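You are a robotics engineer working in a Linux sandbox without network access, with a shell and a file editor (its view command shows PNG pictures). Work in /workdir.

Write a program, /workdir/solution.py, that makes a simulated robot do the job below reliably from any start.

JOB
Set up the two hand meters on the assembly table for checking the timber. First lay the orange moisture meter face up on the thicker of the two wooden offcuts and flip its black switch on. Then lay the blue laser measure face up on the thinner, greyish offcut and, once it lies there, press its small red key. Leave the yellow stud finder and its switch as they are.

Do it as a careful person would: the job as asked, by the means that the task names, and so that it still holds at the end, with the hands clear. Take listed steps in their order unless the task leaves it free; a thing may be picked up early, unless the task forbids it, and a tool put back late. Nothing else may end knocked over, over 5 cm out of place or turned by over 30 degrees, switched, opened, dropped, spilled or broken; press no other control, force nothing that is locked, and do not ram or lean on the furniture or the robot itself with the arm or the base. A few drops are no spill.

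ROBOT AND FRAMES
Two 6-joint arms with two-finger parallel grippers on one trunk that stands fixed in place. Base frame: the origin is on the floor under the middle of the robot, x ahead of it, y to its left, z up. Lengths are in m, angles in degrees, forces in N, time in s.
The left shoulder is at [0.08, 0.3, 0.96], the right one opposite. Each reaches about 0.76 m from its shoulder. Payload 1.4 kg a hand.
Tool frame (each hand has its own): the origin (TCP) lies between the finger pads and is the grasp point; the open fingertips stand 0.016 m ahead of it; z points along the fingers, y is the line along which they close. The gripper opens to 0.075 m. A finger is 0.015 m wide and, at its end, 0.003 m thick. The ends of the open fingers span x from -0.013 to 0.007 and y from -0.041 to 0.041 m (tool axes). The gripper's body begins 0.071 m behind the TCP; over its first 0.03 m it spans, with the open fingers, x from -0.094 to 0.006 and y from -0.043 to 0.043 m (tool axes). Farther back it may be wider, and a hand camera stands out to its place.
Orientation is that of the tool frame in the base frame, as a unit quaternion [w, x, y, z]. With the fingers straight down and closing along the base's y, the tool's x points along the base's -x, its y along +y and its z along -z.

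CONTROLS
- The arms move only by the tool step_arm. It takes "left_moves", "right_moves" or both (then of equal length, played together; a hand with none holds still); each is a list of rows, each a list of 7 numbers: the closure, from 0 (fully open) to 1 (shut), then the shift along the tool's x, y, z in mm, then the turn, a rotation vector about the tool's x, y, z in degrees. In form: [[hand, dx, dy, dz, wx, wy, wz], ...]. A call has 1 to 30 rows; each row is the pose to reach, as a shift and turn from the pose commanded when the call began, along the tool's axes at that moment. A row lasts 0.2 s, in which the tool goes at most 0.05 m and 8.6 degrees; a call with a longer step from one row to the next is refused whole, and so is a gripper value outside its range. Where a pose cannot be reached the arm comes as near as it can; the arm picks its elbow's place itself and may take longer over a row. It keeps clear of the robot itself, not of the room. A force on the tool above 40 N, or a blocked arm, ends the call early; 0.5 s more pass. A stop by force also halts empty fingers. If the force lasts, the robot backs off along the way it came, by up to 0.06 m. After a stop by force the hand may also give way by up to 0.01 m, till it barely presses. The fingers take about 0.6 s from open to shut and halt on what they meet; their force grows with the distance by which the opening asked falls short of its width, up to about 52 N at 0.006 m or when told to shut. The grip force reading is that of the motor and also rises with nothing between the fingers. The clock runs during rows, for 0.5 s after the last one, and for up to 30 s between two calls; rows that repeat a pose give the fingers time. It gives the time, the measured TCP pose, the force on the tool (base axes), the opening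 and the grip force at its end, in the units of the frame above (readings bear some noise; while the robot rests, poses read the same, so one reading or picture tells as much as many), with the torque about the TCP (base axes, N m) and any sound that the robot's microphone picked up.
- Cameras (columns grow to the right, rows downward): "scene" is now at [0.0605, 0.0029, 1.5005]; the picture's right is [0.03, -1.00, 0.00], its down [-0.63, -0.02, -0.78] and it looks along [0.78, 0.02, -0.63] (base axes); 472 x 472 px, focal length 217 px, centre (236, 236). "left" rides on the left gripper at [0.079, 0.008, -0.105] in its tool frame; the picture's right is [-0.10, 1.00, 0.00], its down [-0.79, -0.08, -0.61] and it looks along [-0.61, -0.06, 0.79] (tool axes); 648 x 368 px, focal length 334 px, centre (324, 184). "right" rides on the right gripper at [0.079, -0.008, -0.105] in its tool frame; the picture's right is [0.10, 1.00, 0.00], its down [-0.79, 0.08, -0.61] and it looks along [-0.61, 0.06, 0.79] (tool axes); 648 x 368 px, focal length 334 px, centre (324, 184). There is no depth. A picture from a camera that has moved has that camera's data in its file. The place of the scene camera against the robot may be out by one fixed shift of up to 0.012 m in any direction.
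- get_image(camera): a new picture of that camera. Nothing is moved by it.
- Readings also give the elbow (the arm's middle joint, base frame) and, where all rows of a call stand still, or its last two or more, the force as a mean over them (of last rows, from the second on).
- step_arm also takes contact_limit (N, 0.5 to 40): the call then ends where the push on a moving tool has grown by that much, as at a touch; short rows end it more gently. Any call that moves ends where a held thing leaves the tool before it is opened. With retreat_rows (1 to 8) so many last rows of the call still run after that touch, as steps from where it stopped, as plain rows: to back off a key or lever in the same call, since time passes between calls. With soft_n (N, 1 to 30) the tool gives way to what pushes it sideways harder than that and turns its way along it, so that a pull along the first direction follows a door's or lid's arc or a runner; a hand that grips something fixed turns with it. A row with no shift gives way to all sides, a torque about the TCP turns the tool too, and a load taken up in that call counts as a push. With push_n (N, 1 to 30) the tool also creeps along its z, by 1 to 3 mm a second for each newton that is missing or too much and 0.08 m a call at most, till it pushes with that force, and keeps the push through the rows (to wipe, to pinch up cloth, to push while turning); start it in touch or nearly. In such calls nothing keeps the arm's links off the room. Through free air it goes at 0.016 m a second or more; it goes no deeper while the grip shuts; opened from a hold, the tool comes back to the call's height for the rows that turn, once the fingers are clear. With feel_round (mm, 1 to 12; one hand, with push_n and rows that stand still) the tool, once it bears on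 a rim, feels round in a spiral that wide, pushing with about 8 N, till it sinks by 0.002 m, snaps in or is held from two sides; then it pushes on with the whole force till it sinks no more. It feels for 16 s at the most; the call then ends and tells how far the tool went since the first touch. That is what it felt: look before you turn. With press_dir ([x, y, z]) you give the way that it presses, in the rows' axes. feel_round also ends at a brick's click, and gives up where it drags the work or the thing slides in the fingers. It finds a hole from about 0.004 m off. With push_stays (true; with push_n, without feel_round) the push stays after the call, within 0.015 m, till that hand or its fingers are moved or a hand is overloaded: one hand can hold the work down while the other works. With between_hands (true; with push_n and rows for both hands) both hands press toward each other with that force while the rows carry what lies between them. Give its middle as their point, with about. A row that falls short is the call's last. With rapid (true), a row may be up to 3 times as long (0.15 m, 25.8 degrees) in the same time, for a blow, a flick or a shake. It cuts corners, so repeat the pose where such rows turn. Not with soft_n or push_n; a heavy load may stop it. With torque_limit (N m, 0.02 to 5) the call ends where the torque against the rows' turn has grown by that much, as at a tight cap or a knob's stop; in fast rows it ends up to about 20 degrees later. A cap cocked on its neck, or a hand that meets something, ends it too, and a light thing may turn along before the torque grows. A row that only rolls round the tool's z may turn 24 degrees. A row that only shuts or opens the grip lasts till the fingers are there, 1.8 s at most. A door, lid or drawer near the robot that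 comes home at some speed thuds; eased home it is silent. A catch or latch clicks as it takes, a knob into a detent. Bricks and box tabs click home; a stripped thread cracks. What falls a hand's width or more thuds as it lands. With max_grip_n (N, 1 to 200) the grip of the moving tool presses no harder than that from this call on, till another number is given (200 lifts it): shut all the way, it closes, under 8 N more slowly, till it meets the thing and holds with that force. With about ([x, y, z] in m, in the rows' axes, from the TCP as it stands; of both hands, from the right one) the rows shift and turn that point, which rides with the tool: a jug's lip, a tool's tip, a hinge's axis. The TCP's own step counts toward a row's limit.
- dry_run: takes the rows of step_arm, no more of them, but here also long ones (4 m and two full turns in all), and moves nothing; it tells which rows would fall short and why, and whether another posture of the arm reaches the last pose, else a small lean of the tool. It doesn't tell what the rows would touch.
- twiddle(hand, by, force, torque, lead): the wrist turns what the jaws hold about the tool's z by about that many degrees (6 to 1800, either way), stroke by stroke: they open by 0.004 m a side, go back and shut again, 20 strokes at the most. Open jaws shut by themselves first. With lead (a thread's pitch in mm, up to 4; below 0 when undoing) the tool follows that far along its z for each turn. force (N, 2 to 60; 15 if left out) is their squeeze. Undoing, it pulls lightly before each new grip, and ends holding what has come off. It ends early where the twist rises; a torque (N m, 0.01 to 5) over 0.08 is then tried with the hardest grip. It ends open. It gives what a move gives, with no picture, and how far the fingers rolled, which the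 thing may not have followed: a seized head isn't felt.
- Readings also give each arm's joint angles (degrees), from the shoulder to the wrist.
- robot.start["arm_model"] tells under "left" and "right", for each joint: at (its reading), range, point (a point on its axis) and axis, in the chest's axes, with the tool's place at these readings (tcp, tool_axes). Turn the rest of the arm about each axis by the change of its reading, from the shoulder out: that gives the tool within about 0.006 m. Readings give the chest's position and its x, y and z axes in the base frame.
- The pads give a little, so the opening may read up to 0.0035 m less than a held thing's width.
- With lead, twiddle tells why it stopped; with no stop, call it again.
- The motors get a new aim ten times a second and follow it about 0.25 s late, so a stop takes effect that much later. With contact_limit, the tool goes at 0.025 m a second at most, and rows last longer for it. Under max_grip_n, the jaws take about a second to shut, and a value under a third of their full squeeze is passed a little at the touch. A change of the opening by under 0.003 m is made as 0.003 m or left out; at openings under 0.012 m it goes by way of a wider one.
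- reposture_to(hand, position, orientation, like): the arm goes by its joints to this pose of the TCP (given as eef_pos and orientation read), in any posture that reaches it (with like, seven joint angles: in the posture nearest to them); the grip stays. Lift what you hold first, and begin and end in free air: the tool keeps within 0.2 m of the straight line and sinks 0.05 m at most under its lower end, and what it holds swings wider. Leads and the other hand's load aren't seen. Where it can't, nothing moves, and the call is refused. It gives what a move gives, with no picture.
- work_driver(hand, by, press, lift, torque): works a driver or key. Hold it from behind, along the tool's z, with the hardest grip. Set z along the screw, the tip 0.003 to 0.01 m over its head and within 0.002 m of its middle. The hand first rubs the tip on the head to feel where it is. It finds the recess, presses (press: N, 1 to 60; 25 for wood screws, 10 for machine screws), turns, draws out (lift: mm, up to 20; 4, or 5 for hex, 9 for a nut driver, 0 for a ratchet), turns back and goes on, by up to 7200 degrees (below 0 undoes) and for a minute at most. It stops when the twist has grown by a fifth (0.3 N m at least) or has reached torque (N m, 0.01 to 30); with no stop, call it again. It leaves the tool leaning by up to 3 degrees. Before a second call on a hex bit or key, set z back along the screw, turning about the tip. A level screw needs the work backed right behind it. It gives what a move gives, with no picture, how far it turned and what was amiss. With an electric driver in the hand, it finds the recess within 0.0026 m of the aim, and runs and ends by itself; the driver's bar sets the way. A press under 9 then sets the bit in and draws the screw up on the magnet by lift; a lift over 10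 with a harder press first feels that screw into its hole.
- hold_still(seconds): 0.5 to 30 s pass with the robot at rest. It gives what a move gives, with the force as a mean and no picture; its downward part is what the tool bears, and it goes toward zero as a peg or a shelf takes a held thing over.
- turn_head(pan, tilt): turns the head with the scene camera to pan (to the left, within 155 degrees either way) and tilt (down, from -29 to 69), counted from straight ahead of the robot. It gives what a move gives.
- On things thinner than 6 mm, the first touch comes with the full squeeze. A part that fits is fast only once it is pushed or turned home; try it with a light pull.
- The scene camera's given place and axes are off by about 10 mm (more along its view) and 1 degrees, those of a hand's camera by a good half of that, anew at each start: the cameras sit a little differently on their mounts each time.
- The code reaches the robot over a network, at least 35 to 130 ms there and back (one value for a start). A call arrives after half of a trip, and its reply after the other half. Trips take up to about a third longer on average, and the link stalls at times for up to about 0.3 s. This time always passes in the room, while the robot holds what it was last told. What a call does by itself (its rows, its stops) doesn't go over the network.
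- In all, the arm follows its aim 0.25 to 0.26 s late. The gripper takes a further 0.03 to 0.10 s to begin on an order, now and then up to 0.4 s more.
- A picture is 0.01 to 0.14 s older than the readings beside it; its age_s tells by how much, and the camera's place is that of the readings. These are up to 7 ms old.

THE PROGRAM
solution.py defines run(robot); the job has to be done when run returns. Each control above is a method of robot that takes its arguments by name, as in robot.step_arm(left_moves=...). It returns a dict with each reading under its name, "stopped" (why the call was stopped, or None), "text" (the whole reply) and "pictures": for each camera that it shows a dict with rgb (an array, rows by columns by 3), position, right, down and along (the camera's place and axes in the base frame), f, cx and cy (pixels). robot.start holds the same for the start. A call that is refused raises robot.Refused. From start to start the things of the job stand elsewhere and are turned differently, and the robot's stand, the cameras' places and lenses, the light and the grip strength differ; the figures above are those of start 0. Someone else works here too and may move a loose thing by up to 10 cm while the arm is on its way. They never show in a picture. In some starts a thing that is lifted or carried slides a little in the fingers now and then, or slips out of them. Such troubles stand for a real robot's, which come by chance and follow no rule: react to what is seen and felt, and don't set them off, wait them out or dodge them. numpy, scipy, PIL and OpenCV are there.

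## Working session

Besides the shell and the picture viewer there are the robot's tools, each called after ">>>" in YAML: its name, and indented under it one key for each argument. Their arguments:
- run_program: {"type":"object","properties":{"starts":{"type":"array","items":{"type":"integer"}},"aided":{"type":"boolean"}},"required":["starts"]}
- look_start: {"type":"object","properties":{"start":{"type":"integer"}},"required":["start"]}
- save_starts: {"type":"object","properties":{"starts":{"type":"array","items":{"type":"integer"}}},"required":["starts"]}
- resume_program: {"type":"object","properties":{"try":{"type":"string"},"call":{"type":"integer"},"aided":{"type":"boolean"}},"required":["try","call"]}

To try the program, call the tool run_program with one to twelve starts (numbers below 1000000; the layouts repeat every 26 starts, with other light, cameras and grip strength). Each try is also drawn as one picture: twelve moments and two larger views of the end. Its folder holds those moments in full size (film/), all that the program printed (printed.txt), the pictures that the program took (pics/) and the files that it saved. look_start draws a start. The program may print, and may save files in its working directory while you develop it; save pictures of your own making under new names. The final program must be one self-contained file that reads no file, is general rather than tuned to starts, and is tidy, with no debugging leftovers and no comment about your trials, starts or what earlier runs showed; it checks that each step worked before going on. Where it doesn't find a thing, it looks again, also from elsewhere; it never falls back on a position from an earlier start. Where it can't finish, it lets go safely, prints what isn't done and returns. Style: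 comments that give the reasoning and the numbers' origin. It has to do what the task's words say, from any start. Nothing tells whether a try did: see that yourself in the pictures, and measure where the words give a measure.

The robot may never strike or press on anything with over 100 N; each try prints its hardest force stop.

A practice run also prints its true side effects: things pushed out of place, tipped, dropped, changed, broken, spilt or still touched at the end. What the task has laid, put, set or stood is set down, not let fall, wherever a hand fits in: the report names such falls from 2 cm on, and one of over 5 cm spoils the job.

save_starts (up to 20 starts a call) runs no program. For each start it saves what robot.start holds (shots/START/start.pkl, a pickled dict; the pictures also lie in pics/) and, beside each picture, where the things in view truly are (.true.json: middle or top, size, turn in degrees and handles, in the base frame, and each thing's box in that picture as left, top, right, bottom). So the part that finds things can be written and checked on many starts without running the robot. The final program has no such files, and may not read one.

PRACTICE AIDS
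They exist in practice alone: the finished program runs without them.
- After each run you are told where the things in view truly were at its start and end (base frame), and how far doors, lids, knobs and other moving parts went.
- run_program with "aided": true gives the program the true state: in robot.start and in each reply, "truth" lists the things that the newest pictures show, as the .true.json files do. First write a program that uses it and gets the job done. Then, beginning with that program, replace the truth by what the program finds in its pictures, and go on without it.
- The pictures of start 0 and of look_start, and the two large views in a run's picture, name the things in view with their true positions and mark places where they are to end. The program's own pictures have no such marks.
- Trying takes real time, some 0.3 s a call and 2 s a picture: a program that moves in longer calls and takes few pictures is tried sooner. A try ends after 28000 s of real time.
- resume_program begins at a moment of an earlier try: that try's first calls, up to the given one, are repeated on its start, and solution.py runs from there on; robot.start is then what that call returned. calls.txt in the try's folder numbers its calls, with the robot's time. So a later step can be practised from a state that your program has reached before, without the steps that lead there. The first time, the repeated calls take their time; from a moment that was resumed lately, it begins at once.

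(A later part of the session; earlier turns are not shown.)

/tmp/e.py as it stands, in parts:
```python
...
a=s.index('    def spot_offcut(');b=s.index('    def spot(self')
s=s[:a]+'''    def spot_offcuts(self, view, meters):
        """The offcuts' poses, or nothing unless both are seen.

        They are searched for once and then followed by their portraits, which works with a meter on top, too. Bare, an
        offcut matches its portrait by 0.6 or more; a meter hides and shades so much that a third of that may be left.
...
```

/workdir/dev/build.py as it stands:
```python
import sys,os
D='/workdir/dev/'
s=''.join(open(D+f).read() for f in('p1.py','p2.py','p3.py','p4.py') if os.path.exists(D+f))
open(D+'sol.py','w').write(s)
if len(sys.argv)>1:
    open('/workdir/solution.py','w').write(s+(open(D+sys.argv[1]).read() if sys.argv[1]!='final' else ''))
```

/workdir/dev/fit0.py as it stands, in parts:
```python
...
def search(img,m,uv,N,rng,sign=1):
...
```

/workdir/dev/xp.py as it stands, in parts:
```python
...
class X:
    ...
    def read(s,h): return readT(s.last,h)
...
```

```bash
cd /workdir/dev && mkdir -p old/v12 && cp p1.py p2.py p3.py p4.py old/v12/ && python3 build.py final && cp ../solution.py old/v12/final.py && python3 -m py_compile ../solution.py && awk 'length>122' ../solution.py; python3 - <<'E'
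import ast,re,collections
s=open('/workdir/solution.py').read();t=ast.parse(s)
used=collections.Counter([n.id for n in ast.walk(t) if isinstance(n,ast.Name) and isinstance(n.ctx,ast.Load)]+[n.attr for n in ast.walk(t) if isinstance(n,ast.Attribute)])
names=[n.name for n in ast.walk(t) if isinstance(n,(ast.FunctionDef,ast.ClassDef))]+[n.id for n in ast.walk(t) if isinstance(n,ast.Name) and isinstance(n.ctx,ast.Store)]+[a.asname or a.name for n in ast.walk(t) if isinstance(n,(ast.Import,ast.ImportFrom)) for a in n.names]
print('unused',sorted({n for n in names if not used[n]}))
print([l for l in s.split('\n') if re.search(r'\b(trial|starts|truth|debug|earlier|open\(|pickle|runs?\b)',l)])
E
sed -n 1,184p ../solution.py
```

```text
unused ['_', '__init__']
['The job runs in rounds. Each round surveys the table with the head camera, makes the one move that is due (carry a', '            # A burnt-out channel reads too low and would make orange look like wood. On both, red runs ahead of', '    run = np.r_[0, np.cumsum(lengths)]', '    count = int(np.clip(run[-1] / step, 12, 200))', '    along = (np.arange(count) + 0.5) / count * run[-1]', '    k = np.searchsorted(run, along) - 1', '    a, b, t = a[k], b[k], (along - run[k]) / lengths[k]', '    starts = [tries[0][1], next(s for _, s in tries if abs(wrap(s[3] - tries[0][1][3], 180)) > 30)]', '                    for start in starts for half in (0, 180)), key=lambda entry: entry[1])', '    starts = [expected, find_meter(view, meter, height, 0.012, expected[:3, 3], 0.13)]', '    fits = [max((fit(start, 3) for start in starts if start is not None), key=lambda entry: entry[0])]', '        starts = [find_meter(view, meter, height, 0.012, expected[:3, 3], 0.13, meter.rolled(roll))', '        fits += [fit(start, 12) for start in starts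 + [fits[0][2]] if start is not None]', '    of 4 degrees, so that the sides run along rows and columns.', 'def run(robot):']
"""Lay the moisture meter on the thick offcut and switch it on, then the laser measure on the thin one and press its key.

The job runs in rounds. Each round surveys the table with the head camera, makes the one move that is due (carry a
meter, flip the switch or press the key) and draws back. So the next survey checks every move, and a thing that has
been shifted or has slipped is dealt with like any other state of the table.

The head camera and the arms' readings are each a centimetre or two out. All fine work is therefore aimed with the
hand's own camera, by fitting a model of the meter to its picture.

Lengths are in m and angles in degrees unless noted. A pose is a 4 x 4 matrix, in the base frame unless noted.
"""
from collections import namedtuple
from functools import partial

import cv2
import numpy as np
from scipy.optimize import least_squares
from scipy.spatial.transform import Rotation
from scipy.special import expit

UP = np.array([0.0, 0.0, 1.0])
TABLE_Z = 0.900  # height of the assembly table's top
# The part of the table that is searched, as middle and half size: all that the arms can reach, and 0.1 m more.
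WORK_MIDDLE, WORK_SPREAD = np.array([0.62, 0.05]), np.array([0.25, 0.5])


# ---------------------------------------------------------------- geometry

inv = np.linalg.inv


def frame(rot=None, pos=(0, 0, 0)):
    out = np.eye(4)
    if rot is not None:
        out[:3, :3] = rot
    out[:3, 3] = pos
    return out


def turn(axis, degrees):
    return Rotation.from_euler(axis, degrees, degrees=True).as_matrix()


def nudge(six):
    """Frame of a shift (m) and a rotation vector (rad)."""
    return frame(Rotation.from_rotvec(six[3:]).as_matrix(), six[:3])


def apply(pose, points):
    return np.asarray(points) @ pose[:3, :3].T + pose[:3, 3]


def flat(x, y, z, yaw):
    return frame(turn("z", yaw), (x, y, z))


def about(point, rot):
    """Frame that turns things about this point."""
    return frame(rot, point - rot @ point)


def yaw_of(pose):
    return np.degrees(np.arctan2(pose[1, 0], pose[0, 0]))


def roll_of(pose):
    return np.degrees(np.arctan2(pose[2, 1], pose[2, 2]))


def wrap(degrees, period=360.0):
    return (degrees + period / 2) % period - period / 2


def lattice(xs, ys, zs):
    return np.stack(np.meshgrid(xs, ys, zs), -1).reshape(-1, 3)


def shifted(poses, shift):
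    poses = np.array(poses)
    poses[..., :3, 3] += shift
    return poses


def backed(poses, distance):
    """Tool poses drawn back along their fingers."""
    return poses @ frame(pos=(0, 0, -distance))


def rounded_box(size, radius, centre):
    """Points whose convex hull is a box with rounded edges."""
    steps = np.linspace(0, np.pi / 2, 5)
    octant = np.array([[np.cos(e) * np.cos(a), np.cos(e) * np.sin(a), np.sin(e)] for e in steps for a in steps])
    corner = np.array(size) / 2 - radius + radius * np.unique(octant.round(6), axis=0)
    return np.vstack([corner * (i, j, k) for i in (-1, 1) for j in (-1, 1) for k in (-1, 1)]) + centre


# ---------------------------------------------------------------- the meters

# All sizes are measured on the things themselves. A meter's frame has its origin in the middle of its back,
# x toward the display's end and z out of its face.
LEVER_PIVOT = np.array([-0.020, 0.0, 0.028])     # hinge of the moisture meter's switch, a lever that stands on its face
LEVER_SIZE = np.array([0.0068, 0.0136, 0.026])
LEVER_THROW = 25.0                               # it leans this far away from the display when off, toward it when on
KEY_TOP = np.array([-0.012, 0.0, 0.036])         # the laser measure's red key
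KEY_RADIUS = 0.009


def lever_points(lean):
    return rounded_box(LEVER_SIZE, 0.002, UP * LEVER_SIZE[2] / 2) @ turn("y", lean).T + LEVER_PIVOT


def key_points():
    a = np.linspace(0, 2 * np.pi, 24, endpoint=False)
    ring = KEY_RADIUS * np.c_[np.cos(a), np.sin(a), 0 * a]
    return np.vstack([KEY_TOP + 0.88 * ring, KEY_TOP + ring - 0.0012 * UP, KEY_TOP + ring - 0.007 * UP])


class Meter:
    """A meter's shape, as outlines for fitting to edges and as coloured patches for matching to areas.

    `display` is (from x, to x, half width) on its face; `panel` is (from x, to x, from z, to z) of the dark grip
    panel on each side.
    """

    def __init__(self, colour, size, display, panel):
        self.colour, self.size = colour, np.array(size)
        half, edge = self.size / 2, 0.007  # the housings' edges are rounded by this radius
        self.middle = UP * half[2]
        self.hull = rounded_box(size, edge, UP * half[2])
        self.display = None if display is None else np.array(
            [[x, y, size[2] + 0.0003] for x in display[:2] for y in (-display[2], display[2])])
        self.panels = [np.array([[x, side * (half[1] + 0.0004), z] for x in panel[:2] for z in panel[2:]])
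                       for side in (-1, 1)]
        # What stands out of the face. The stud finder's box takes in its switch whichever way round it lies.
        self.knob = {"orange": np.vstack([lever_points(-LEVER_THROW), lever_points(LEVER_THROW)]),
                     "blue": key_points(), "yellow": rounded_box((0.06, 0.016, 0.05), 0.0, UP * 0.03)}[colour]

        # Patches of 0.004 m, about a pixel of the head camera, laid on a sharp box and drawn in to the rounded one.
        points, areas = [], []
        for axis in range(3):
            u, v = [k for k in range(3) if k != axis]
            counts = np.ceil(self.size / 0.004).astype(int)
            grid = np.meshgrid(*[((np.arange(counts[k]) + 0.5) / counts[k] - 0.5) * size[k] for k in (u, v)])
            for side in (-1, 1):
                face = np.full((grid[0].size, 3), side * half[axis])
                face[:, u], face[:, v] = grid[0].ravel(), grid[1].ravel()
                points.append(face)
                areas.append(np.full(len(face), size[u] * size[v] / len(face)))
        points = np.vstack(points)
        core = np.clip(points, edge - half, half - edge)
        reach = np.linalg.norm(points - core, axis=1, keepdims=True)
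        self.normals = (points - core) / reach
        self.points = core + edge * self.normals + UP * half[2]
        self.areas = np.concatenate(areas) * (edge / reach[:, 0]) ** 2

        # The kind of each patch: 0 painted, 1 dark, 2 display, 3 red key.
        x, y, z = self.points.T
        top, flank = self.normals[:, 2] > 0.9, abs(self.normals[:, 1]) > 0.9
        self.kinds = np.zeros(len(x), int)
        self.kinds[flank & (x > panel[0]) & (x < panel[1]) & (z > panel[2]) & (z < panel[3])] = 1
        if display is not None:
            self.kinds[top & (x > display[0]) & (x < display[1]) & (abs(y) < display[2])] = 2
        if colour == "blue":
            self.kinds[top & (np.hypot(x - KEY_TOP[0], y) < KEY_RADIUS)] = 3
        else:
            self.kinds[top & (abs(x - LEVER_PIVOT[0]) < 0.008) & (abs(y) < 0.006)] = 1

    def rolled(self, roll):
        """Pose of the meter when it rests over the origin, rolled about its length by so many degrees."""
        pose = frame(turn("x", roll)) @ frame(pos=-self.middle)
        return shifted(pose, -apply(pose, self.hull)[:, 2].min() * UP)


METERS = {
    "moisture meter": Meter("orange", (0.120, 0.048, 0.028), (0.0188, 0.0412, 0.0182),
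                            (-0.0487, -0.0052, 0.0062, 0.0223)),
    "laser measure": Meter("blue", (0.115, 0.050, 0.028), (0.0131, 0.0434, 0.0191),
                           (-0.0463, -0.005, 0.0063, 0.0225)),
    "stud finder": Meter("yellow", (0.140, 0.060, 0.030), None, (-0.057, -0.007, 0.006, 0.023)),
}


# ---------------------------------------------------------------- pictures
```

```bash
cd /workdir/dev && sed -n 312,580p p1.py; sed -n '/^def check_offcut/,$p' p1.py
```

```text
# ---------------------------------------------------------------- finding the meters

def meter_layers(view, meter):
    """For each kind of patch, how much each pixel speaks for (above zero) or against its lying there."""
    body, dark, red = view.maps[meter.colour], view.maps["dark"], view.maps["red"]
    other = (1 - body) * (1 - dark) * (1 - red)
    key = red if meter.colour == "blue" else 0 * red
    layers = [body - other - (red - key), dark - other - 0.3 * body, 0.4 * other - 0.8 * body - dark, 2 * red - other]
    return [(layer * view.free).astype(np.float32) for layer in layers]


def meter_score(view, meter, layers, poses):
    """For each pose, the sum of the layers over the pixels that the meter would cover."""
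    local = inv(view.pose) @ poses
    eye = -np.einsum("kji,kj->ki", local[:, :3, :3], local[:, :3, 3])
    facing = eye @ meter.normals.T - (meter.points * meter.normals).sum(1)
    total = 0.0
    for kind, layer in enumerate(layers):
        chosen = (meter.kinds == kind) & (facing.max(0) > 0)
        if chosen.any():
            points = meter.points[chosen] @ local[:, :3, :3].transpose(0, 2, 1) + local[:, None, :3, 3]
            area = meter.areas[chosen] * facing[:, chosen].clip(0) * view.f ** 2 / points[..., 2].clip(0.02) ** 3
            total = total + (area * sample(layer, view.pixels(points))).sum(1)
    return total + np.zeros(len(poses))


def outline(view, local, points, step=5.0):
    """Points every `step` pixels along the silhouette of a convex part, and its outward normals in the picture.

    `local` is the part's pose in the camera's frame.
    """
    inside = apply(local, points)
    keep = inside[:, 2] > 0.012
    if keep.sum() < 3:
        return np.zeros((0, 3)), np.zeros((0, 2))
    points, inside = points[keep], inside[keep]
    pixels = view.pixels(inside)
    a = cv2.convexHull(pixels.astype(np.float32), returnPoints=False)[:, 0]
    b = np.roll(a, -1)
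    lengths = np.linalg.norm(pixels[b] - pixels[a], axis=1) + 1e-9
    run = np.r_[0, np.cumsum(lengths)]
    count = int(np.clip(run[-1] / step, 12, 200))
    along = (np.arange(count) + 0.5) / count * run[-1]
    k = np.searchsorted(run, along) - 1
    a, b, t = a[k], b[k], (along - run[k]) / lengths[k]
    t = t * inside[a, 2] / (t * inside[a, 2] + (1 - t) * inside[b, 2])  # from a share in the picture to one in space
    way = (pixels[b] - pixels[a]) / lengths[k, None]
    return points[a] + (points[b] - points[a]) * t[:, None], np.c_[way[:, 1], -way[:, 0]]


def find_edges(view, inner, pixels, normals, reach):
    """Search along each normal, in half pixels, for the sharpest change of colour at which the map `inner` falls off.

    Returns the places found, which of them are clear edges, and which could be seen at all.
    """
    steps = np.arange(-reach - 4, reach + 4.01, 0.5)
    line = pixels[:, None] + normals[:, None] * steps[None, :, None]
    across = np.c_[-normals[:, 1], normals[:, 0]][:, None]
    inside, colour = (sum(sample(image, line + k * across) for k in (-1.5, 0, 1.5)) / 3 for image in (inner, view.rgb))
    drop = sum(np.roll(inside, k, 1) - np.roll(inside, -k, 1) for k in (3, 4, 5, 6)) / 4
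    slope = np.linalg.norm(np.roll(colour, 1, 1) - np.roll(colour, -1, 1), axis=2)
    rows = np.arange(len(pixels))
    best = (drop.clip(0) * slope)[:, 8:-8].argmax(1) + 8
    near = np.stack([slope[rows, best + k] for k in range(-2, 3)], 1)
    near = (near - 0.5 * near.max(1, keepdims=True)).clip(0) + 1e-6
    found = pixels + normals * (steps[best] + 0.5 * near @ np.arange(-2, 3) / near.sum(1))[:, None]
    seen = sample(view.free, np.stack([found, pixels])).min(0) > 0.99
    return found, seen & (drop[rows, best] > 0.4), seen


def refine_meter(view, meter, pose, height_sd, lean_sd):
    """Fit all six freedoms to the edges of body, display, panels and key, searching ever nearer to the outline.

    Height and lean are held to those of the given pose within height_sd and lean_sd.
    Returns the pose, the share of the visible outline that agrees with it, and the share that is visible.
    """
    body, dark, red = view.maps[meter.colour], view.maps["dark"], view.maps["red"]
    to_camera, height, upright = inv(view.pose), apply(pose, meter.middle)[2], pose[2, :3]
    for reach in (16, 12, 8, 5, 3, 3):
        local = to_camera @ pose
        eye = inv(local)[:3, 3]
        parts = [(meter.hull, 0.6 * (body + view.maps["pale " + meter.colour]))]  # either map alone makes a clear edge
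        # Display and panels count only when seen at more than 7 and 12 degrees; flatter, their edges merge.
        if eye[2] - meter.size[2] > 0.12 * np.linalg.norm(eye):
            parts.append((meter.display, (1 - body) * (1 - dark) * (1 - red)))
        parts += [(panel, dark) for panel in meter.panels
                  if eye[1] * np.sign(panel[0, 1]) - meter.size[1] / 2 > 0.2 * np.linalg.norm(eye)]
        if meter.colour == "blue" and eye[2] > meter.size[2]:
            parts.append((key_points(), red))
        pieces = []
        for index, (points, inner) in enumerate(parts):
            points, normals = outline(view, local, points)
            if len(points):
                found, good, seen = find_edges(view, inner, view.pixels(apply(local, points)), normals,
                                               reach if index == 0 else min(reach, 8))
                pieces.append((points, normals, found, good, seen))
        if not pieces:
            return pose, 0.0, 0.0
        points, normals, found, good, seen = (np.concatenate(column) for column in zip(*pieces))

        def misses(six):
            return ((view.pixels(apply(local @ nudge(six), points)) - found) * normals).sum(1)

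        def cost(six):  # grows only with the logarithm of a miss, so that false edges have little say
            miss = misses(six)[good] / max(reach / 4, 0.8)
            moved = pose @ nudge(six)
            return np.r_[0.5 * np.sign(miss) * np.sqrt(np.log1p(miss ** 2)),
                         (apply(moved, meter.middle)[2] - height) / height_sd,
                         moved[:2, :3] @ upright / np.radians(lean_sd), six[:3] / 0.03, six[3:] / 0.3]

        six = least_squares(cost, np.zeros(6), x_scale=[0.001] * 3 + [0.01] * 3, method="lm", max_nfev=150).x
        pose = pose @ nudge(six)
    agree = good & (np.abs(misses(six)) < 1.5)
    return pose, agree.sum() / max(seen.sum(), 1), seen.mean()


def find_meter(view, meter, height, height_sd, near, spread, attitude=np.eye(4)):
    """Pose of the meter, resting in this attitude at about this height within `spread` of `near`, or None."""
    layers = meter_layers(view, meter)
    # Seeds: the largest blobs of its colour that cover at least a quarter of a square of its width.
    mask = cv2.morphologyEx(((view.maps[meter.colour] > 0.5) & (view.free > 0)).astype(np.uint8),
                            cv2.MORPH_CLOSE, np.ones((3, 3), np.uint8))
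    _, _, stats, middles = cv2.connectedComponentsWithStats(mask)
    seeds = []
    for area, middle in zip(stats[1:, 4], middles[1:]):
        spot = view.on_level(middle, height + 0.6 * meter.size[2])
        span = view.f * meter.size[1] / np.linalg.norm(spot - view.pose[:3, 3])
        if area > 0.25 * span ** 2 and (np.abs(spot[:2] - near[:2]) < spread).all():
            seeds.append((area, spot))
    seeds = sorted(seeds, key=lambda seed: -seed[0])[:3]
    if not seeds:
        return None

    def score(states):
        return meter_score(view, meter, layers, flat_poses(states) @ attitude) / seeds[0][0] \
            - 0.01 * ((states[:, 2] - height) / height_sd) ** 2

    # A coarse grid round the seeds, then a fine search from the two best distinct axes, each both ways round.
    shifts = (-0.024, -0.012, 0, 0.012, 0.024)
    tries = []
    for yaw in range(0, 360, 20):
        states = np.array([[spot[0] + dx, spot[1] + dy, height, yaw]
                           for _, spot in seeds for dx in shifts for dy in shifts])
        scores = score(states)
        tries.append((scores.max(), states[scores.argmax()]))
    tries.sort(key=lambda entry: -entry[0])
    starts = [tries[0][1], next(s for _, s in tries if abs(wrap(s[3] - tries[0][1][3], 180)) > 30)]
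    state, _ = max((climb(score, start + [0, 0, 0, half], [0.008, 0.008, height_sd / 2, 8], rounds=10)
                    for start in starts for half in (0, 180)), key=lambda entry: entry[1])
    return flat(*state) @ attitude


def survey_meter(view, meter, expected):
    """The meter as seen whole from a hand, in whatever way it lies; None if it is not clearly seen.

    It is looked for within 0.13 m: the 0.1 m by which it may have been moved, and the cameras' error.
    """
    layers, height = meter_layers(view, meter), expected[2, 3]

    def fit(start, lean_sd):
        pose, agreement, seen = refine_meter(view, meter, start, 0.012, lean_sd)
        return meter_score(view, meter, layers, pose[None])[0], agreement * (seen > 0.3), pose

    starts = [expected, find_meter(view, meter, height, 0.012, expected[:3, 3], 0.13)]
    fits = [max((fit(start, 3) for start in starts if start is not None), key=lambda entry: entry[0])]
    if fits[0][1] < 0.7:  # a right fit has some three quarters of its outline on edges; a fallen meter may lie rolled
        starts = [find_meter(view, meter, height, 0.012, expected[:3, 3], 0.13, meter.rolled(roll))
                  for roll in (-90, -60, -30, 30, 60, 90, 180)]
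        fits += [fit(start, 12) for start in starts + [fits[0][2]] if start is not None]
    _, agreement, pose = max(fits, key=lambda entry: entry[0] * (0.5 + entry[1]))
    return pose if agreement > 0.45 else None


def track_meter(view, meter, expected):
    """The meter as seen from close by; None if it is not about where it was.

    From this low, glare can whiten its whole face, so a fair fit at the old place is enough unless a
    clearly better one is found elsewhere.
    """
    pose, agreement, seen = refine_meter(view, meter, expected, 0.005, 1.2)
    if agreement < 0.7 and expected[2, 2] > 0.99:
        rival = find_meter(view, meter, expected[2, 3], 0.005, expected[:3, 3], 0.13)
        if rival is not None:
            if abs(wrap(yaw_of(rival) - yaw_of(expected))) > 90:
                rival = rival @ flat(0, 0, 0, 180)
            rival, rival_agreement, _ = refine_meter(view, meter, rival, 0.005, 1.2)
            if rival_agreement > agreement + 0.15:
                pose, agreement = rival, rival_agreement
    return pose if agreement > 0.33 and seen > 0.3 and abs(wrap(yaw_of(pose) - yaw_of(expected))) < 15 else None


def lever_lean(view, pose):
    """Lean of the moisture meter's lever whose outline best follows the picture's dark-to-light edges.

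    Only a view from 20 degrees or more off the meter's axis tells it; end-on the outline hardly changes.
    """
    slopes, local = slopes_of(view.logs.mean(2)), inv(view.pose) @ pose
    shifts = lattice(*[np.arange(-3, 3.1, 0.5)] * 2, [0])[:, None, :2]
    leans, scores = np.arange(-LEVER_THROW, LEVER_THROW + 1), []
    for lean in leans:
        points, normals = outline(view, local, lever_points(lean), 1.5)
        rise = (sample(slopes, view.pixels(apply(local, points)) + shifts) * normals).sum(2)
        scores.append((np.tanh(rise / 0.2).mean(1) - 0.004 * (shifts[:, 0] ** 2).sum(1)).max())
    return leans[np.argmax(scores)]


def digit_contrast(view, meter, pose):
    """How much darker than their surroundings any thin marks on the display are (log brightness).

    The display is resampled in steps of 0.0005 m; a mark is anything dark and under 9 steps wide.
    """
    low, high = meter.display[0] + 0.003, meter.display[-1] - 0.003
    grid = np.stack(np.meshgrid(*[np.arange(low[k], high[k], 0.0005) for k in (0, 1)], meter.size[2]), -1)
    shade = sample(view.logs.mean(2), view.project(apply(pose, grid[:, :, 0])))
    return np.percentile(cv2.morphologyEx(shade, cv2.MORPH_BLACKHAT, np.ones((9, 9), np.uint8)), 90)


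# ---------------------------------------------------------------- the hand in its own camera

# One finger in the tool frame (mm, y counted from its pad): the rim that the camera sees, and a hull round all of it.
OPEN_GAP = 0.075
FINGER_RIM = np.array([(-20.5, 0, -6.5), (-12.4, 0, 3.6), (-3, 0, 13), (5, 0, 13.3), (7, 2.5, 14), (7, 5.2, 0),
                       (7, 7.5, -13), (7, 9.8, -19.5), (7, 12.5, -25)]) / 1000
FINGER_HULL = np.array([(7, 0, 14), (7, 3, 14), (-3, 0, 14), (-3, 3, 14), (-21, 0, -6), (-70, 0, -66), (7, 0, -70),
                        (7, 13, -25), (7, 32, -52), (7, 32, -70)]) / 1000
FINGERTIP = np.array([0.007, 0.0, 0.014])  # the corner that comes down first when the shut fingers lean forward
PALM = np.array([(x, y, z) for x in (-0.094, 0.008) for y in (-0.07, 0.07) for z in (-0.066, -0.09)])


def finger(points, side, gap):
    return (points + (0, gap / 2, 0)) * (1, side, 1)


def fit_mount(pictures, nominal):
    """The camera's true pose in the tool frame, from where the open fingers' rims show in its pictures.

    Its given place is some 0.006 m out, more along its view, and its axes half a degree (0.008 rad). The search
    covers well over twice that. With the mount known, what the camera sees is measured from the fingers themselves.
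    """
    # The fingers stand still from picture to picture, so their edges add up while those behind them wash out.
    # Above a slope of 0.1 a pixel, well over the grain, an edge counts by its direction only.
    edges = 0.0
    for picture in pictures:
        view = View(picture, nominal)
        slopes = slopes_of(cv2.GaussianBlur(view.logs.mean(2), (0, 0), 1.0))
        edges = edges + slopes / np.sqrt(0.1 ** 2 + (slopes ** 2).sum(2, keepdims=True)) / len(pictures)
    points, normals = [], []
    for side in (-1, 1):
        rim = finger(FINGER_RIM, side, OPEN_GAP)
        pixels = view.project(rim)
        for a, b, pa, pb in zip(rim, rim[1:], pixels, pixels[1:]):
            normal = np.array([pb[1] - pa[1], pa[0] - pb[0]]) / np.linalg.norm(pb - pa)
            normal *= np.sign(normal @ (pa - pixels.mean(0)))
            points += [a + (b - a) * t for t in (0.1, 0.3, 0.5, 0.7, 0.9)]
            normals += [normal] * 5
    points, normals = apply(inv(nominal), points), np.array(normals)

    def score(states):  # the worse finger weighs more, or a wrong depth could win by fitting just one of them well
        turned = points + np.cross(states[:, None, 3:], points)
        rise = (sample(edges, view.pixels(turned + states[:, None, :3])) * normals).sum(2)
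        fingers = rise.reshape(len(states), 2, -1).mean(2)
        return (fingers.mean(1) + fingers.min(1)) / 2 \
            - 0.002 * ((states / ([0.004, 0.004, 0.008] + [0.008] * 3)) ** 2).sum(1)

    across, depth = np.arange(-0.016, 0.0161, 0.0008), np.arange(-0.026, 0.0261, 0.002)
    grid = np.stack(np.meshgrid(across, across, depth, 0, 0, 0), -1).reshape(-1, 6)
    start = grid[np.concatenate([score(chunk) for chunk in np.array_split(grid, 8)]).argmax()]
    state, _ = climb(score, start, [0.0004, 0.0004, 0.001, 0.002, 0.002, 0.004], rounds=12, count=140)
    return nominal @ inv(nudge(state))
def check_offcut(view, offcut, pose):
    """Look for the offcut's long edges within 0.024 m of this pose; returns the shift to them and their strength.

    That covers the head camera's error, and is too little of the offcut's width to take one edge for the other.
    """
    offsets = lattice(np.arange(-0.024, 0.0241, 0.0012), np.arange(-0.006, 0.0061, 0.002), np.arange(-6, 6.1))
    states = np.c_[pose[:3, 3] + offsets[:, :1] * pose[:3, 1] + offsets[:, 1:2] * UP, yaw_of(pose) + offsets[:, 2]]
    strengths = rim_strength(view, offcut, states)
    return offsets[strengths.argmax(), 0] * pose[:3, 1], strengths.max()


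def find_detector(view, near):
    """Pose of the white smoke detector if it lies within 0.25 m of this point, else None."""
    brightness, warm, yellow = np.moveaxis(view.tone @ TO_TONE, 2, 0)
    white = (expit((-warm - yellow - 0.17) / 0.03) * expit((brightness + 0.1) / 0.05) * view.free).astype(np.float32)
    # It is a disc 0.13 m across, and the one tall thing that the hand may meet beside the thick offcut.
    disc = lattice(*[np.linspace(-0.06, 0.06, 9)] * 2, [0.03])
    disc = disc[np.hypot(disc[:, 0], disc[:, 1]) < 0.062]
    spots = lattice(np.arange(-0.15, 0.151, 0.01), np.arange(-0.25, 0.251, 0.01), [0]) + (near[0], near[1], TABLE_Z)
    shares = sample(white, view.project(spots[:, None] + disc)).mean(1)
    return frame(pos=spots[shares.argmax()]) if shares.max() > 0.5 else None
```

```bash
cd /workdir/dev && cat p2.py p3.py
```

```text
# ---------------------------------------------------------------- kinematics

# Link lengths and ranges follow the robot's arm model. The six joints that move are: swing and lean at the shoulder,
# the elbow, and pitch, side and roll at the wrist.
HANDS = {"left": 1, "right": -1}
UPPER_ARM, FOREARM, FOREARM_BEND = 0.264, np.hypot(0.245, 0.06), np.arctan2(0.06, 0.245)
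SHOULDER_OUT, WRIST_LINK, WRIST_TO_TCP = 0.02, 0.074, np.array([0.044, 0.0, 0.1663])
FULL_STRETCH = 0.505                     # 0.011 m short of a straight arm, which leaves some travel to aim beyond a pose
WRIST_RANGE = np.radians([83, 83, 113])  # 5 degrees inside the stops, for the same reason
# Measured on the joints: how far friction leaves each behind its aim, and its stiffness (N m per rad).
PLAY = np.radians([0.21, 0.75, 0.54, 0.5, 0.34, 0.32])
STIFFNESS = np.array([80.0, 80.0, 80.0, 10.0, 10.0, 10.0])


def shoulder(hand):
    return np.array([0.06, 0.3 * HANDS[hand], 0.96])


def tool(position, heading, tilt):
    """Tool pose with level jaws, the fingers leaning from straight down toward the heading."""
    return frame(turn("z", heading) @ turn("y", 180 - tilt), position)


def joints(hand, poses):
    """Joint angles (rad) for tool poses, and the distance from shoulder to wrist that they need."""
    wrist = poses[..., :3, 3] - poses[..., :3, :3] @ WRIST_TO_TCP - shoulder(hand)
    swing = np.arctan2(wrist[..., 1], wrist[..., 0])
    c, s = np.cos(swing), np.sin(swing)
    x, z = (np.stack([c * v[..., 0] + s * v[..., 1], c * v[..., 1] - s * v[..., 0], v[..., 2]], -1)
            for v in (poses[..., :3, 0], poses[..., :3, 2]))
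    side, out = np.arcsin(z[..., 1].clip(-1, 1)), np.arctan2(z[..., 0], -z[..., 2])
    unrolled = np.stack([-np.cos(out), 0 * out, -np.sin(out)], -1)
    roll = np.arctan2((x * np.cross(z, unrolled)).sum(-1), (x * unrolled).sum(-1))
    ahead = np.hypot(wrist[..., 0], wrist[..., 1]) - SHOULDER_OUT - WRIST_LINK * np.sin(out)
    above = wrist[..., 2] + WRIST_LINK * np.cos(out)
    stretch = np.hypot(ahead, above)
    lean = np.arctan2(ahead, above) - np.arccos(
        ((UPPER_ARM ** 2 + stretch ** 2 - FOREARM ** 2) / (2 * UPPER_ARM * stretch)).clip(-1, 1))
    elbow = FOREARM_BEND + np.arccos(
        ((stretch ** 2 - UPPER_ARM ** 2 - FOREARM ** 2) / (2 * UPPER_ARM * FOREARM)).clip(-1, 1))
    return np.stack([swing, lean, elbow, np.pi - out - lean - elbow, side, roll], -1), stretch


def tool_at(hand, angles):
    """Tool pose for joint angles (rad)."""
    swing, lean, elbow, pitch, side, roll = angles
    fore, out = lean + elbow - FOREARM_BEND, np.pi - lean - elbow - pitch
    wrist = np.array([SHOULDER_OUT + UPPER_ARM * np.sin(lean) + FOREARM * np.sin(fore) + WRIST_LINK * np.sin(out), 0,
                      UPPER_ARM * np.cos(lean) + FOREARM * np.cos(fore) - WRIST_LINK * np.cos(out)])
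    z = np.array([np.cos(side) * np.sin(out), np.sin(side), -np.cos(side) * np.cos(out)])
    x = np.array([-np.cos(out), 0, -np.sin(out)])
    x = np.cos(roll) * x + np.sin(roll) * np.cross(z, x)
    axes = np.c_[x, np.cross(z, x), z]
    return flat(*shoulder(hand), np.degrees(swing)) @ frame(axes, wrist + axes @ WRIST_TO_TCP)


def strain(hand, poses):
    """0 for an easy pose, 1 near the end of the reach or of a wrist joint, then steep, and infinite beyond."""
    angles, stretch = joints(hand, poses)
    spare = np.minimum((FULL_STRETCH - stretch) / 0.015, (WRIST_RANGE - np.abs(angles[..., 3:])).min(-1) / 0.1)
    return np.where((spare > -0.5) & (stretch > 0.2), (1 - spare).clip(0) ** 2 + 25 * (-spare).clip(0), np.inf)


def difference(a, b):
    """Shift and rotation vector that lead from pose a to pose b, in a's axes."""
    step = inv(a) @ b
    return np.r_[step[:3, 3], Rotation.from_matrix(step[:3, :3]).as_rotvec()]


def line(a, b, step=0.03, degrees=5.5):
    """Evenly spaced poses after a, up to b. A row lasts 0.2 s, so the step sets the speed."""
    six = difference(a, b)
    count = int(max(1, np.ceil(np.linalg.norm(six[:3]) / step), np.ceil(np.degrees(np.linalg.norm(six[3:])) / degrees)))
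    return [a @ nudge(six * k / count) for k in range(1, count + 1)]


# ---------------------------------------------------------------- planning

# The things lie near the end of the arms' reach, so grips and places are chosen together, by least cost. Costs are
# squares of deviations from the ideal, each scaled so that 1 is a mild nuisance; what cannot be done is infinite.

MOISTURE, LASER, FINDER, DETECTOR = "moisture meter", "laser measure", "stud finder", "smoke detector"
BASES = {MOISTURE: THICK, LASER: THIN}
GRIP_HEIGHT = 0.019  # the fingertips reach up to 0.0157 m below the TCP, so they stay 0.003 m off the support
APPROACH = 0.07      # straight last stretch to a grip; from its start the hand camera sees the whole meter
HEADROOM = 0.02      # a carried meter stays this far above what it crosses: enough for the arm's sag, yet a short fall

# Points on the hand in the tool frame: one finger (y from its pad), then the gripper's body and the camera.
FINGER_POINTS = np.array([(x, y, z) for z, back, thick in ((14, -3, 3), (4, -12, 4.5), (-8, -22, 6.5), (-25, -36, 13),
                                                           (-45, -52, 27))
                          for x in np.linspace(back, 7, 3) for y in (0, thick)]) / 1000
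HAND_POINTS = np.vstack([lattice([-0.094, -0.044, 0.006], np.linspace(-0.06, 0.06, 7), [-0.071]),
                         lattice([0.066, 0.092], [-0.022, 0, 0.022], [-0.124, -0.098]),
                         lattice([0.035, 0.055], [-0.015, 0.015], [-0.11])])
TABLE = (frame(pos=(0.93, 0, TABLE_Z - 0.1)), np.array([0.52, 2.0, 0.1]))


def finger_points(gap):
    return np.vstack([finger(FINGER_POINTS, side, gap) for side in (-1, 1)])


def boxes_of(name, pose):
    """The thing as boxes: (pose of the middle, half size)."""
    if name in OFFCUTS:
        parts = [OFFCUTS[name].hull]
    elif name == DETECTOR:
        parts = [lattice([-0.065, 0.065], [-0.065, 0.065], [0, 0.047])]
    else:
        parts = [METERS[name].hull, METERS[name].knob]
    return [(pose @ frame(pos=(p.max(0) + p.min(0)) / 2), np.ptp(p, axis=0) / 2) for p in parts]


def obstacles(world, without=None):
    return [box for name, pose in world.items() if name != without for box in boxes_of(name, pose)]


def clearance(poses, points, boxes):
    """Least distance (up to 0.05 m) of the points, carried by each of the poses, from the boxes."""
    least = np.full(poses.shape[:-2], 0.05)
    for pose, half in boxes:
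        local = inv(pose) @ poses
        beyond = np.abs(points @ np.swapaxes(local[..., :3, :3], -1, -2) + local[..., None, :3, 3]) - half
        least = np.minimum(least, (np.linalg.norm(beyond.clip(0), axis=-1) + beyond.max(-1).clip(max=0)).min(-1))
    return least


def hand_clearance(poses, gap, boxes):
    """Room round the hand. The fingertips may come as near to the table as they like, short of touching it."""
    fingers = finger_points(gap)
    room = np.minimum(clearance(poses, fingers, boxes), clearance(poses, HAND_POINTS, boxes + [TABLE]))
    return np.where(clearance(poses, fingers, [TABLE]) > 0, room, room.clip(max=0))


def crowding(room):
    """Cost of having less than 0.01 m of room, about twice the error of the arm's aim."""
    return np.where(room > 0.001, ((0.010 - room).clip(0) / 0.004) ** 2, np.inf)


def raised(poses, rise):
    """Tool poses lifted, and drawn back a little so that the arm needs no more reach."""
    ahead = np.cross(poses[..., :3, 1], UP)
    return shifted(poses, np.asarray(rise)[..., None] * (UP - 0.35 * ahead))


def body_points(name):
    length, width, height = METERS[name].size
    return lattice(np.linspace(-length, length, 9) / 2, [-width / 2, 0, width / 2], [0.001, height - 0.001])


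Grips = namedtuple("Grips", "held picks costs width")


def make_grips(alongs, height, width, attitude=np.eye(4)):
    """Tool poses in the frame of a meter that lies in this attitude, with costs that favour a plain grip.

    The jaws may close up to 17 degrees askew of the meter, which then turns square to them, and may lean by 15.
    Both widen what the short arms can reach. `held` is each grip once shut, `picks` its skewed forms.
    """
    choices = np.array([(heading, along, tilt, lean) for heading in (0, 180) for along in alongs
                        for tilt in range(10, 53, 6) for lean in (-15, -8, 0, 8, 15)])
    held = np.array([frame(turn("x", lean), (along, 0, height + 0.0005 * abs(lean))) @ tool((0, 0, 0), heading, tilt)
                     for heading, along, tilt, lean in choices])
    pads, skews = held[:, :3, 3] - 0.015 * held[:, :3, 2], np.array([0, -9, 9, -17, 17])
    picks = np.array([shifted(flat(0, 0, 0, skew) @ shifted(held, -pads), pads) for skew in skews])
    costs = (((choices[:, 1:] - (0, 30, 0)) / (0.02, 18, 5.5)) ** 2).sum(1) + (skews[:, None] / 8) ** 2
    return Grips(inv(attitude) @ held, inv(attitude) @ picks, costs, width)


def flat_grips(name):
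    return make_grips(np.arange(-0.03, 0.031, 0.01), GRIP_HEIGHT, METERS[name].size[1])


def reach_costs(arm, poses, grips, rise):
    """Matrix (pose, grip): what it takes to hold the meter there and to lift it off."""
    tools = poses[:, None] @ grips
    return np.maximum(arm.strain(tools), arm.strain(raised(tools, rise)))


PINCH_RADIUS = 0.021  # from the hinge, on a lever 0.026 m long: the fingertips stay clear of the meter's face
PINCH_TILTS = np.arange(12, 64, 3)  # any flatter and the hand camera would meet the offcut


def pinch(heading, tilt, lean):
    """Tool pose in the meter's frame that holds the lever at this lean."""
    return tool(LEVER_PIVOT + turn("y", lean) @ (PINCH_RADIUS * UP), heading, tilt)


def offcut_goals(world, name, arms):
    """Places for the meter on its offcut, with costs that favour the middle, no overhang and a switch in reach."""
    base = BASES[name]
    states = lattice(np.arange(-0.05, 0.051, 0.0125), [0], np.arange(0, 360, 10.0))
    local = flat_poses(np.c_[states[:, :2], np.full(len(states), OFFCUTS[base].height), states[:, 2]])
    extent = np.abs(body_points(name) @ np.swapaxes(local[:, :3, :3], 1, 2) + local[:, None, :3, 3])[..., :2].max(1)
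    costs = (extent + 0.012 - OFFCUT_HALF).clip(0).sum(1) / 0.006 + (states[:, 0] / 0.035) ** 2
    goals = world[base] @ local
    if name == MOISTURE:
        pinches = np.array([[pinch(heading, tilt, 0) for tilt in PINCH_TILTS] for heading in (0, 180)])
        tilts = np.max([(arm.strain(goals[:, None, None] @ pinches) < 1).sum(2).max(1) for arm in arms], 0)
        costs = costs + np.where(tilts > 2, ((8 - tilts).clip(0) / 1.5) ** 2, np.inf)
    return goals, costs


def table_spots(world, name, front):
    """Free places on the table between the offcuts, well behind `front`, with costs that favour the roomy ones."""
    ys = sorted(world[base][1, 3] for base in OFFCUTS)
    states = lattice(np.arange(front + 0.055, 0.68, 0.025), np.arange(ys[0], ys[1], 0.025), np.arange(0, 360, 15.0))
    spots = flat_poses(np.c_[states[:, :2], np.full(len(states), TABLE_Z), states[:, 2]])
    room = clearance(spots, body_points(name), obstacles(world, name))
    return spots[room > 0.018], ((0.04 - room[room > 0.018]).clip(0) / 0.012) ** 2


def carry_path(world, name, arm, start, end, grip):
    """Tool poses over start and over end, between which the meter just clears what lies in the way, or None."""
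    boxes, held = obstacles(world, name), apply(inv(grip), body_points(name))
    lowest = [apply(pose, held)[:, 2].min() for pose in (start, end)]
    for level in max(lowest) + HEADROOM + np.arange(0, 0.07, 0.01):
        up, over = raised(start, level - lowest[0]), raised(end, level - lowest[1])
        across = np.array([up] + line(up, over, 0.02))
        if not np.isfinite(arm.strain(across)).all():
            break
        if clearance(across, held, boxes).min() > HEADROOM - 0.004 and hand_clearance(across, 0.05, boxes).min() > 0.008:
            return up, over
    return None


def can_deliver(world, name, arm, start, end, grip):
    opening = np.abs(grip[:3, 1]) @ METERS[name].size + 0.014
    room = hand_clearance(np.array([end, backed(end, 0.03)]), opening, obstacles(world, name))
    return room.min() > 0.003 and carry_path(world, name, arm, start, end, grip) is not None


def pick_options(world, name, arm, grips, rise):
    """For every grip the cheapest way to close it on the meter: cost, tool pose in the meter's frame and opening."""
    tools = world[name] @ grips.picks
    costs = grips.costs + arm.strain(backed(tools, APPROACH)) \
        + np.maximum(arm.strain(tools), arm.strain(raised(tools, rise)))
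    chosen = costs < 25
    stops = np.array([backed(tools[chosen], share * APPROACH) for share in (0, 0.35, 1)])
    openings = np.array([min(grips.width + 0.028, OPEN_GAP), grips.width + 0.014])
    room = np.zeros((2,) + costs.shape)
    room[:, chosen] = [hand_clearance(stops, opening, obstacles(world)).min(0) for opening in openings]
    costs = costs + crowding(room.max(0))
    best = costs.argmin(0), np.arange(len(grips.held))
    return costs[best], grips.picks[best], openings[room.argmax(0)[best]]


Route = namedtuple("Route", "cost arm pick opening width grip goal")


def best_route(world, name, movers, grips, goals, goal_costs):
    """Cheapest way for one of the arms to take the meter to one of the goals, or None."""
    pose = world[name]
    turned = wrap(np.degrees(np.arctan2(goals[:, 1, 0], goals[:, 0, 0])) - yaw_of(pose))
    goal_costs = goal_costs + (turned / 90) ** 2 + np.linalg.norm((goals - pose)[:, :2, 3], axis=1) / 0.1
    kept = np.argsort(goal_costs)[:500]
    goals, goal_costs, options = goals[kept], goal_costs[kept], []
    for arm in movers:
        rise = (goals[:, 2, 3] - pose[2, 3]).max(initial=0) + HEADROOM
        costs, picks, openings = pick_options(world, name, arm, grips, rise)
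        usable = np.flatnonzero(np.isfinite(costs))
        total = costs[usable] + reach_costs(arm, goals, grips.held[usable], HEADROOM) + goal_costs[:, None]
        for k in np.argsort(total, axis=None)[:600]:
            goal, grip = k // len(usable), usable[k % len(usable)]
            options.append(Route(total.flat[k], arm, picks[grip], openings[grip], grips.width, grips.held[grip],
                                 goals[goal]))
    return next((route for route in sorted(options, key=lambda route: route.cost) if np.isfinite(route.cost)
                 and can_deliver(world, name, route.arm, pose @ route.pick, route.goal @ route.grip, route.grip)), None)


def best_goal(world, name, arm, start, grip, goals, costs):
    """Cheapest of the goals for a meter that is already in the hand, or None."""
    costs = costs + reach_costs(arm, goals, grip[None], HEADROOM)[:, 0] \
        + np.linalg.norm((goals @ grip - start)[:, :2, 3], axis=1) / 0.1
    return next((goals[k] for k in np.argsort(costs)[:100]
                 if np.isfinite(costs[k]) and can_deliver(world, name, arm, start, goals[k] @ grip, grip)), None)


def handy_spots(world, name, front, arms):
    """Table spots, their costs raised by what it takes to go on from there to the offcut."""
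    spots, spot_costs = table_spots(world, name, front)
    goals, costs = offcut_goals(world, name, arms)
    grips = flat_grips(name)
    plain, rise = grips.costs[0] < 3, OFFCUTS[BASES[name]].height + HEADROOM
    onward = np.full(len(spots), np.inf)
    for arm in arms:
        lay = grips.costs[0, plain] + (reach_costs(arm, goals, grips.held[plain], HEADROOM) + costs[:, None]).min(0)
        onward = np.minimum(onward, (reach_costs(arm, spots, grips.held[plain], rise) + lay).min(1))
    return spots, spot_costs + onward


def plan_move(world, name, front, arms, movers):
    """The meter's next move: onto its offcut, or first to a handier spot if no one grip serves both ends well."""
    meter, roll = METERS[name], roll_of(world[name])
    if abs(roll) > 68:
        # On its side it is taken by its face and back, near the display, away from switch and key. Let go at a
        # roll of 45 degrees, well short of the 68 at which it balances, it tips 0.016 m onward onto its back.
        side = np.sign(roll)
        grips = make_grips([0.012, 0.022, 0.032], 0.035, meter.size[2], meter.rolled(90 * side))
        control = boxes_of(name, np.eye(4))[1:]
        grips.costs[:] += crowding(clearance(grips.held, finger_points(grips.width), control) - 0.002)
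        spots, costs = handy_spots(world, name, front, arms)
        tipping = shifted(meter.rolled(45 * side), (0, -0.016 * side, 0))
        return best_route(world, name, movers, grips, spots @ tipping, costs)
    grips, second_pick = flat_grips(name), 8  # a second pick costs as much as a clearly awkward grip
    direct = best_route(world, name, movers, grips, *offcut_goals(world, name, arms))
    if direct and direct.cost < second_pick + 4:
        return direct
    spots, costs = handy_spots(world, name, front, arms)
    via = best_route(world, name, movers, grips, spots, costs + second_pick)
    return min(filter(None, (direct, via)), key=lambda route: route.cost, default=None)


def pinch_range(world, arm, heading):
    """Tool tilts at which the hand can hold the lever, at either end of its throw."""
    poses = world[MOISTURE] @ np.array([[pinch(heading, tilt, lean) for tilt in PINCH_TILTS]
                                        for lean in (-LEVER_THROW, LEVER_THROW)])
    boxes = obstacles(world, MOISTURE) + boxes_of(MOISTURE, world[MOISTURE])[:1] + [TABLE]
    return PINCH_TILTS[((arm.strain(poses) < 5) & (clearance(poses, HAND_POINTS, boxes) > 0.008)).all(0)]


def plan_switch(world, movers):
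    """The arm, and its heading in the meter's frame, that allow the longest strokes, or None."""
    plans = [(arm, heading) for arm in movers for heading in (0, 180)]
    plan = max(plans, key=lambda plan: len(pinch_range(world, *plan)))
    return plan if len(pinch_range(world, *plan)) > 2 else None


def plan_key(world, movers):
    """The arm, and its pose in the laser measure's frame, that put the shut fingertips on the key, or None."""
    key, options = apply(world[LASER], KEY_TOP), []
    for arm in movers:
        for aside, tilt, _ in lattice(np.arange(-30, 31, 15), np.arange(22, 62, 4), [0]):
            pose = tool(key, arm.bearing(key) + aside, tilt) @ frame(pos=-FINGERTIP)
            room = clearance(shifted(pose, -0.005 * UP), HAND_POINTS, obstacles(world) + [TABLE])
            cost = arm.strain(pose) + arm.strain(backed(pose, 0.05)) + crowding(room - 0.005) \
                + ((tilt - 25) / 15) ** 2 + (aside / 30) ** 2
            options.append((cost, arm, inv(world[LASER]) @ pose))
    cost, arm, local = min(options, key=lambda option: option[0])
    return (arm, local) if np.isfinite(cost) else None


def look_pose(world, name, arm):
    """Tool pose that shows the whole meter below the fingers, from as steep as the arm allows and not end-on."""
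    middle = apply(world[name], METERS[name].middle)
    aside, tilts, _ = lattice(np.arange(-45, 46, 5), np.arange(18, 64, 3), [0]).T
    headings = arm.bearing(middle) + aside
    poses = np.array([tool(middle, *angles) for angles in zip(headings, tilts)]) @ frame(pos=(0.03, 0, -0.15))
    end_on = (28 - np.abs(wrap(headings - yaw_of(world[name]), 180))).clip(0)
    costs = arm.strain(poses).clip(max=20) + tilts / 30 + (aside / 40) ** 2 + end_on / 8 \
        + crowding(hand_clearance(poses, OPEN_GAP, obstacles(world)) - 0.015).clip(max=20)
    return poses[costs.argmin()]
```

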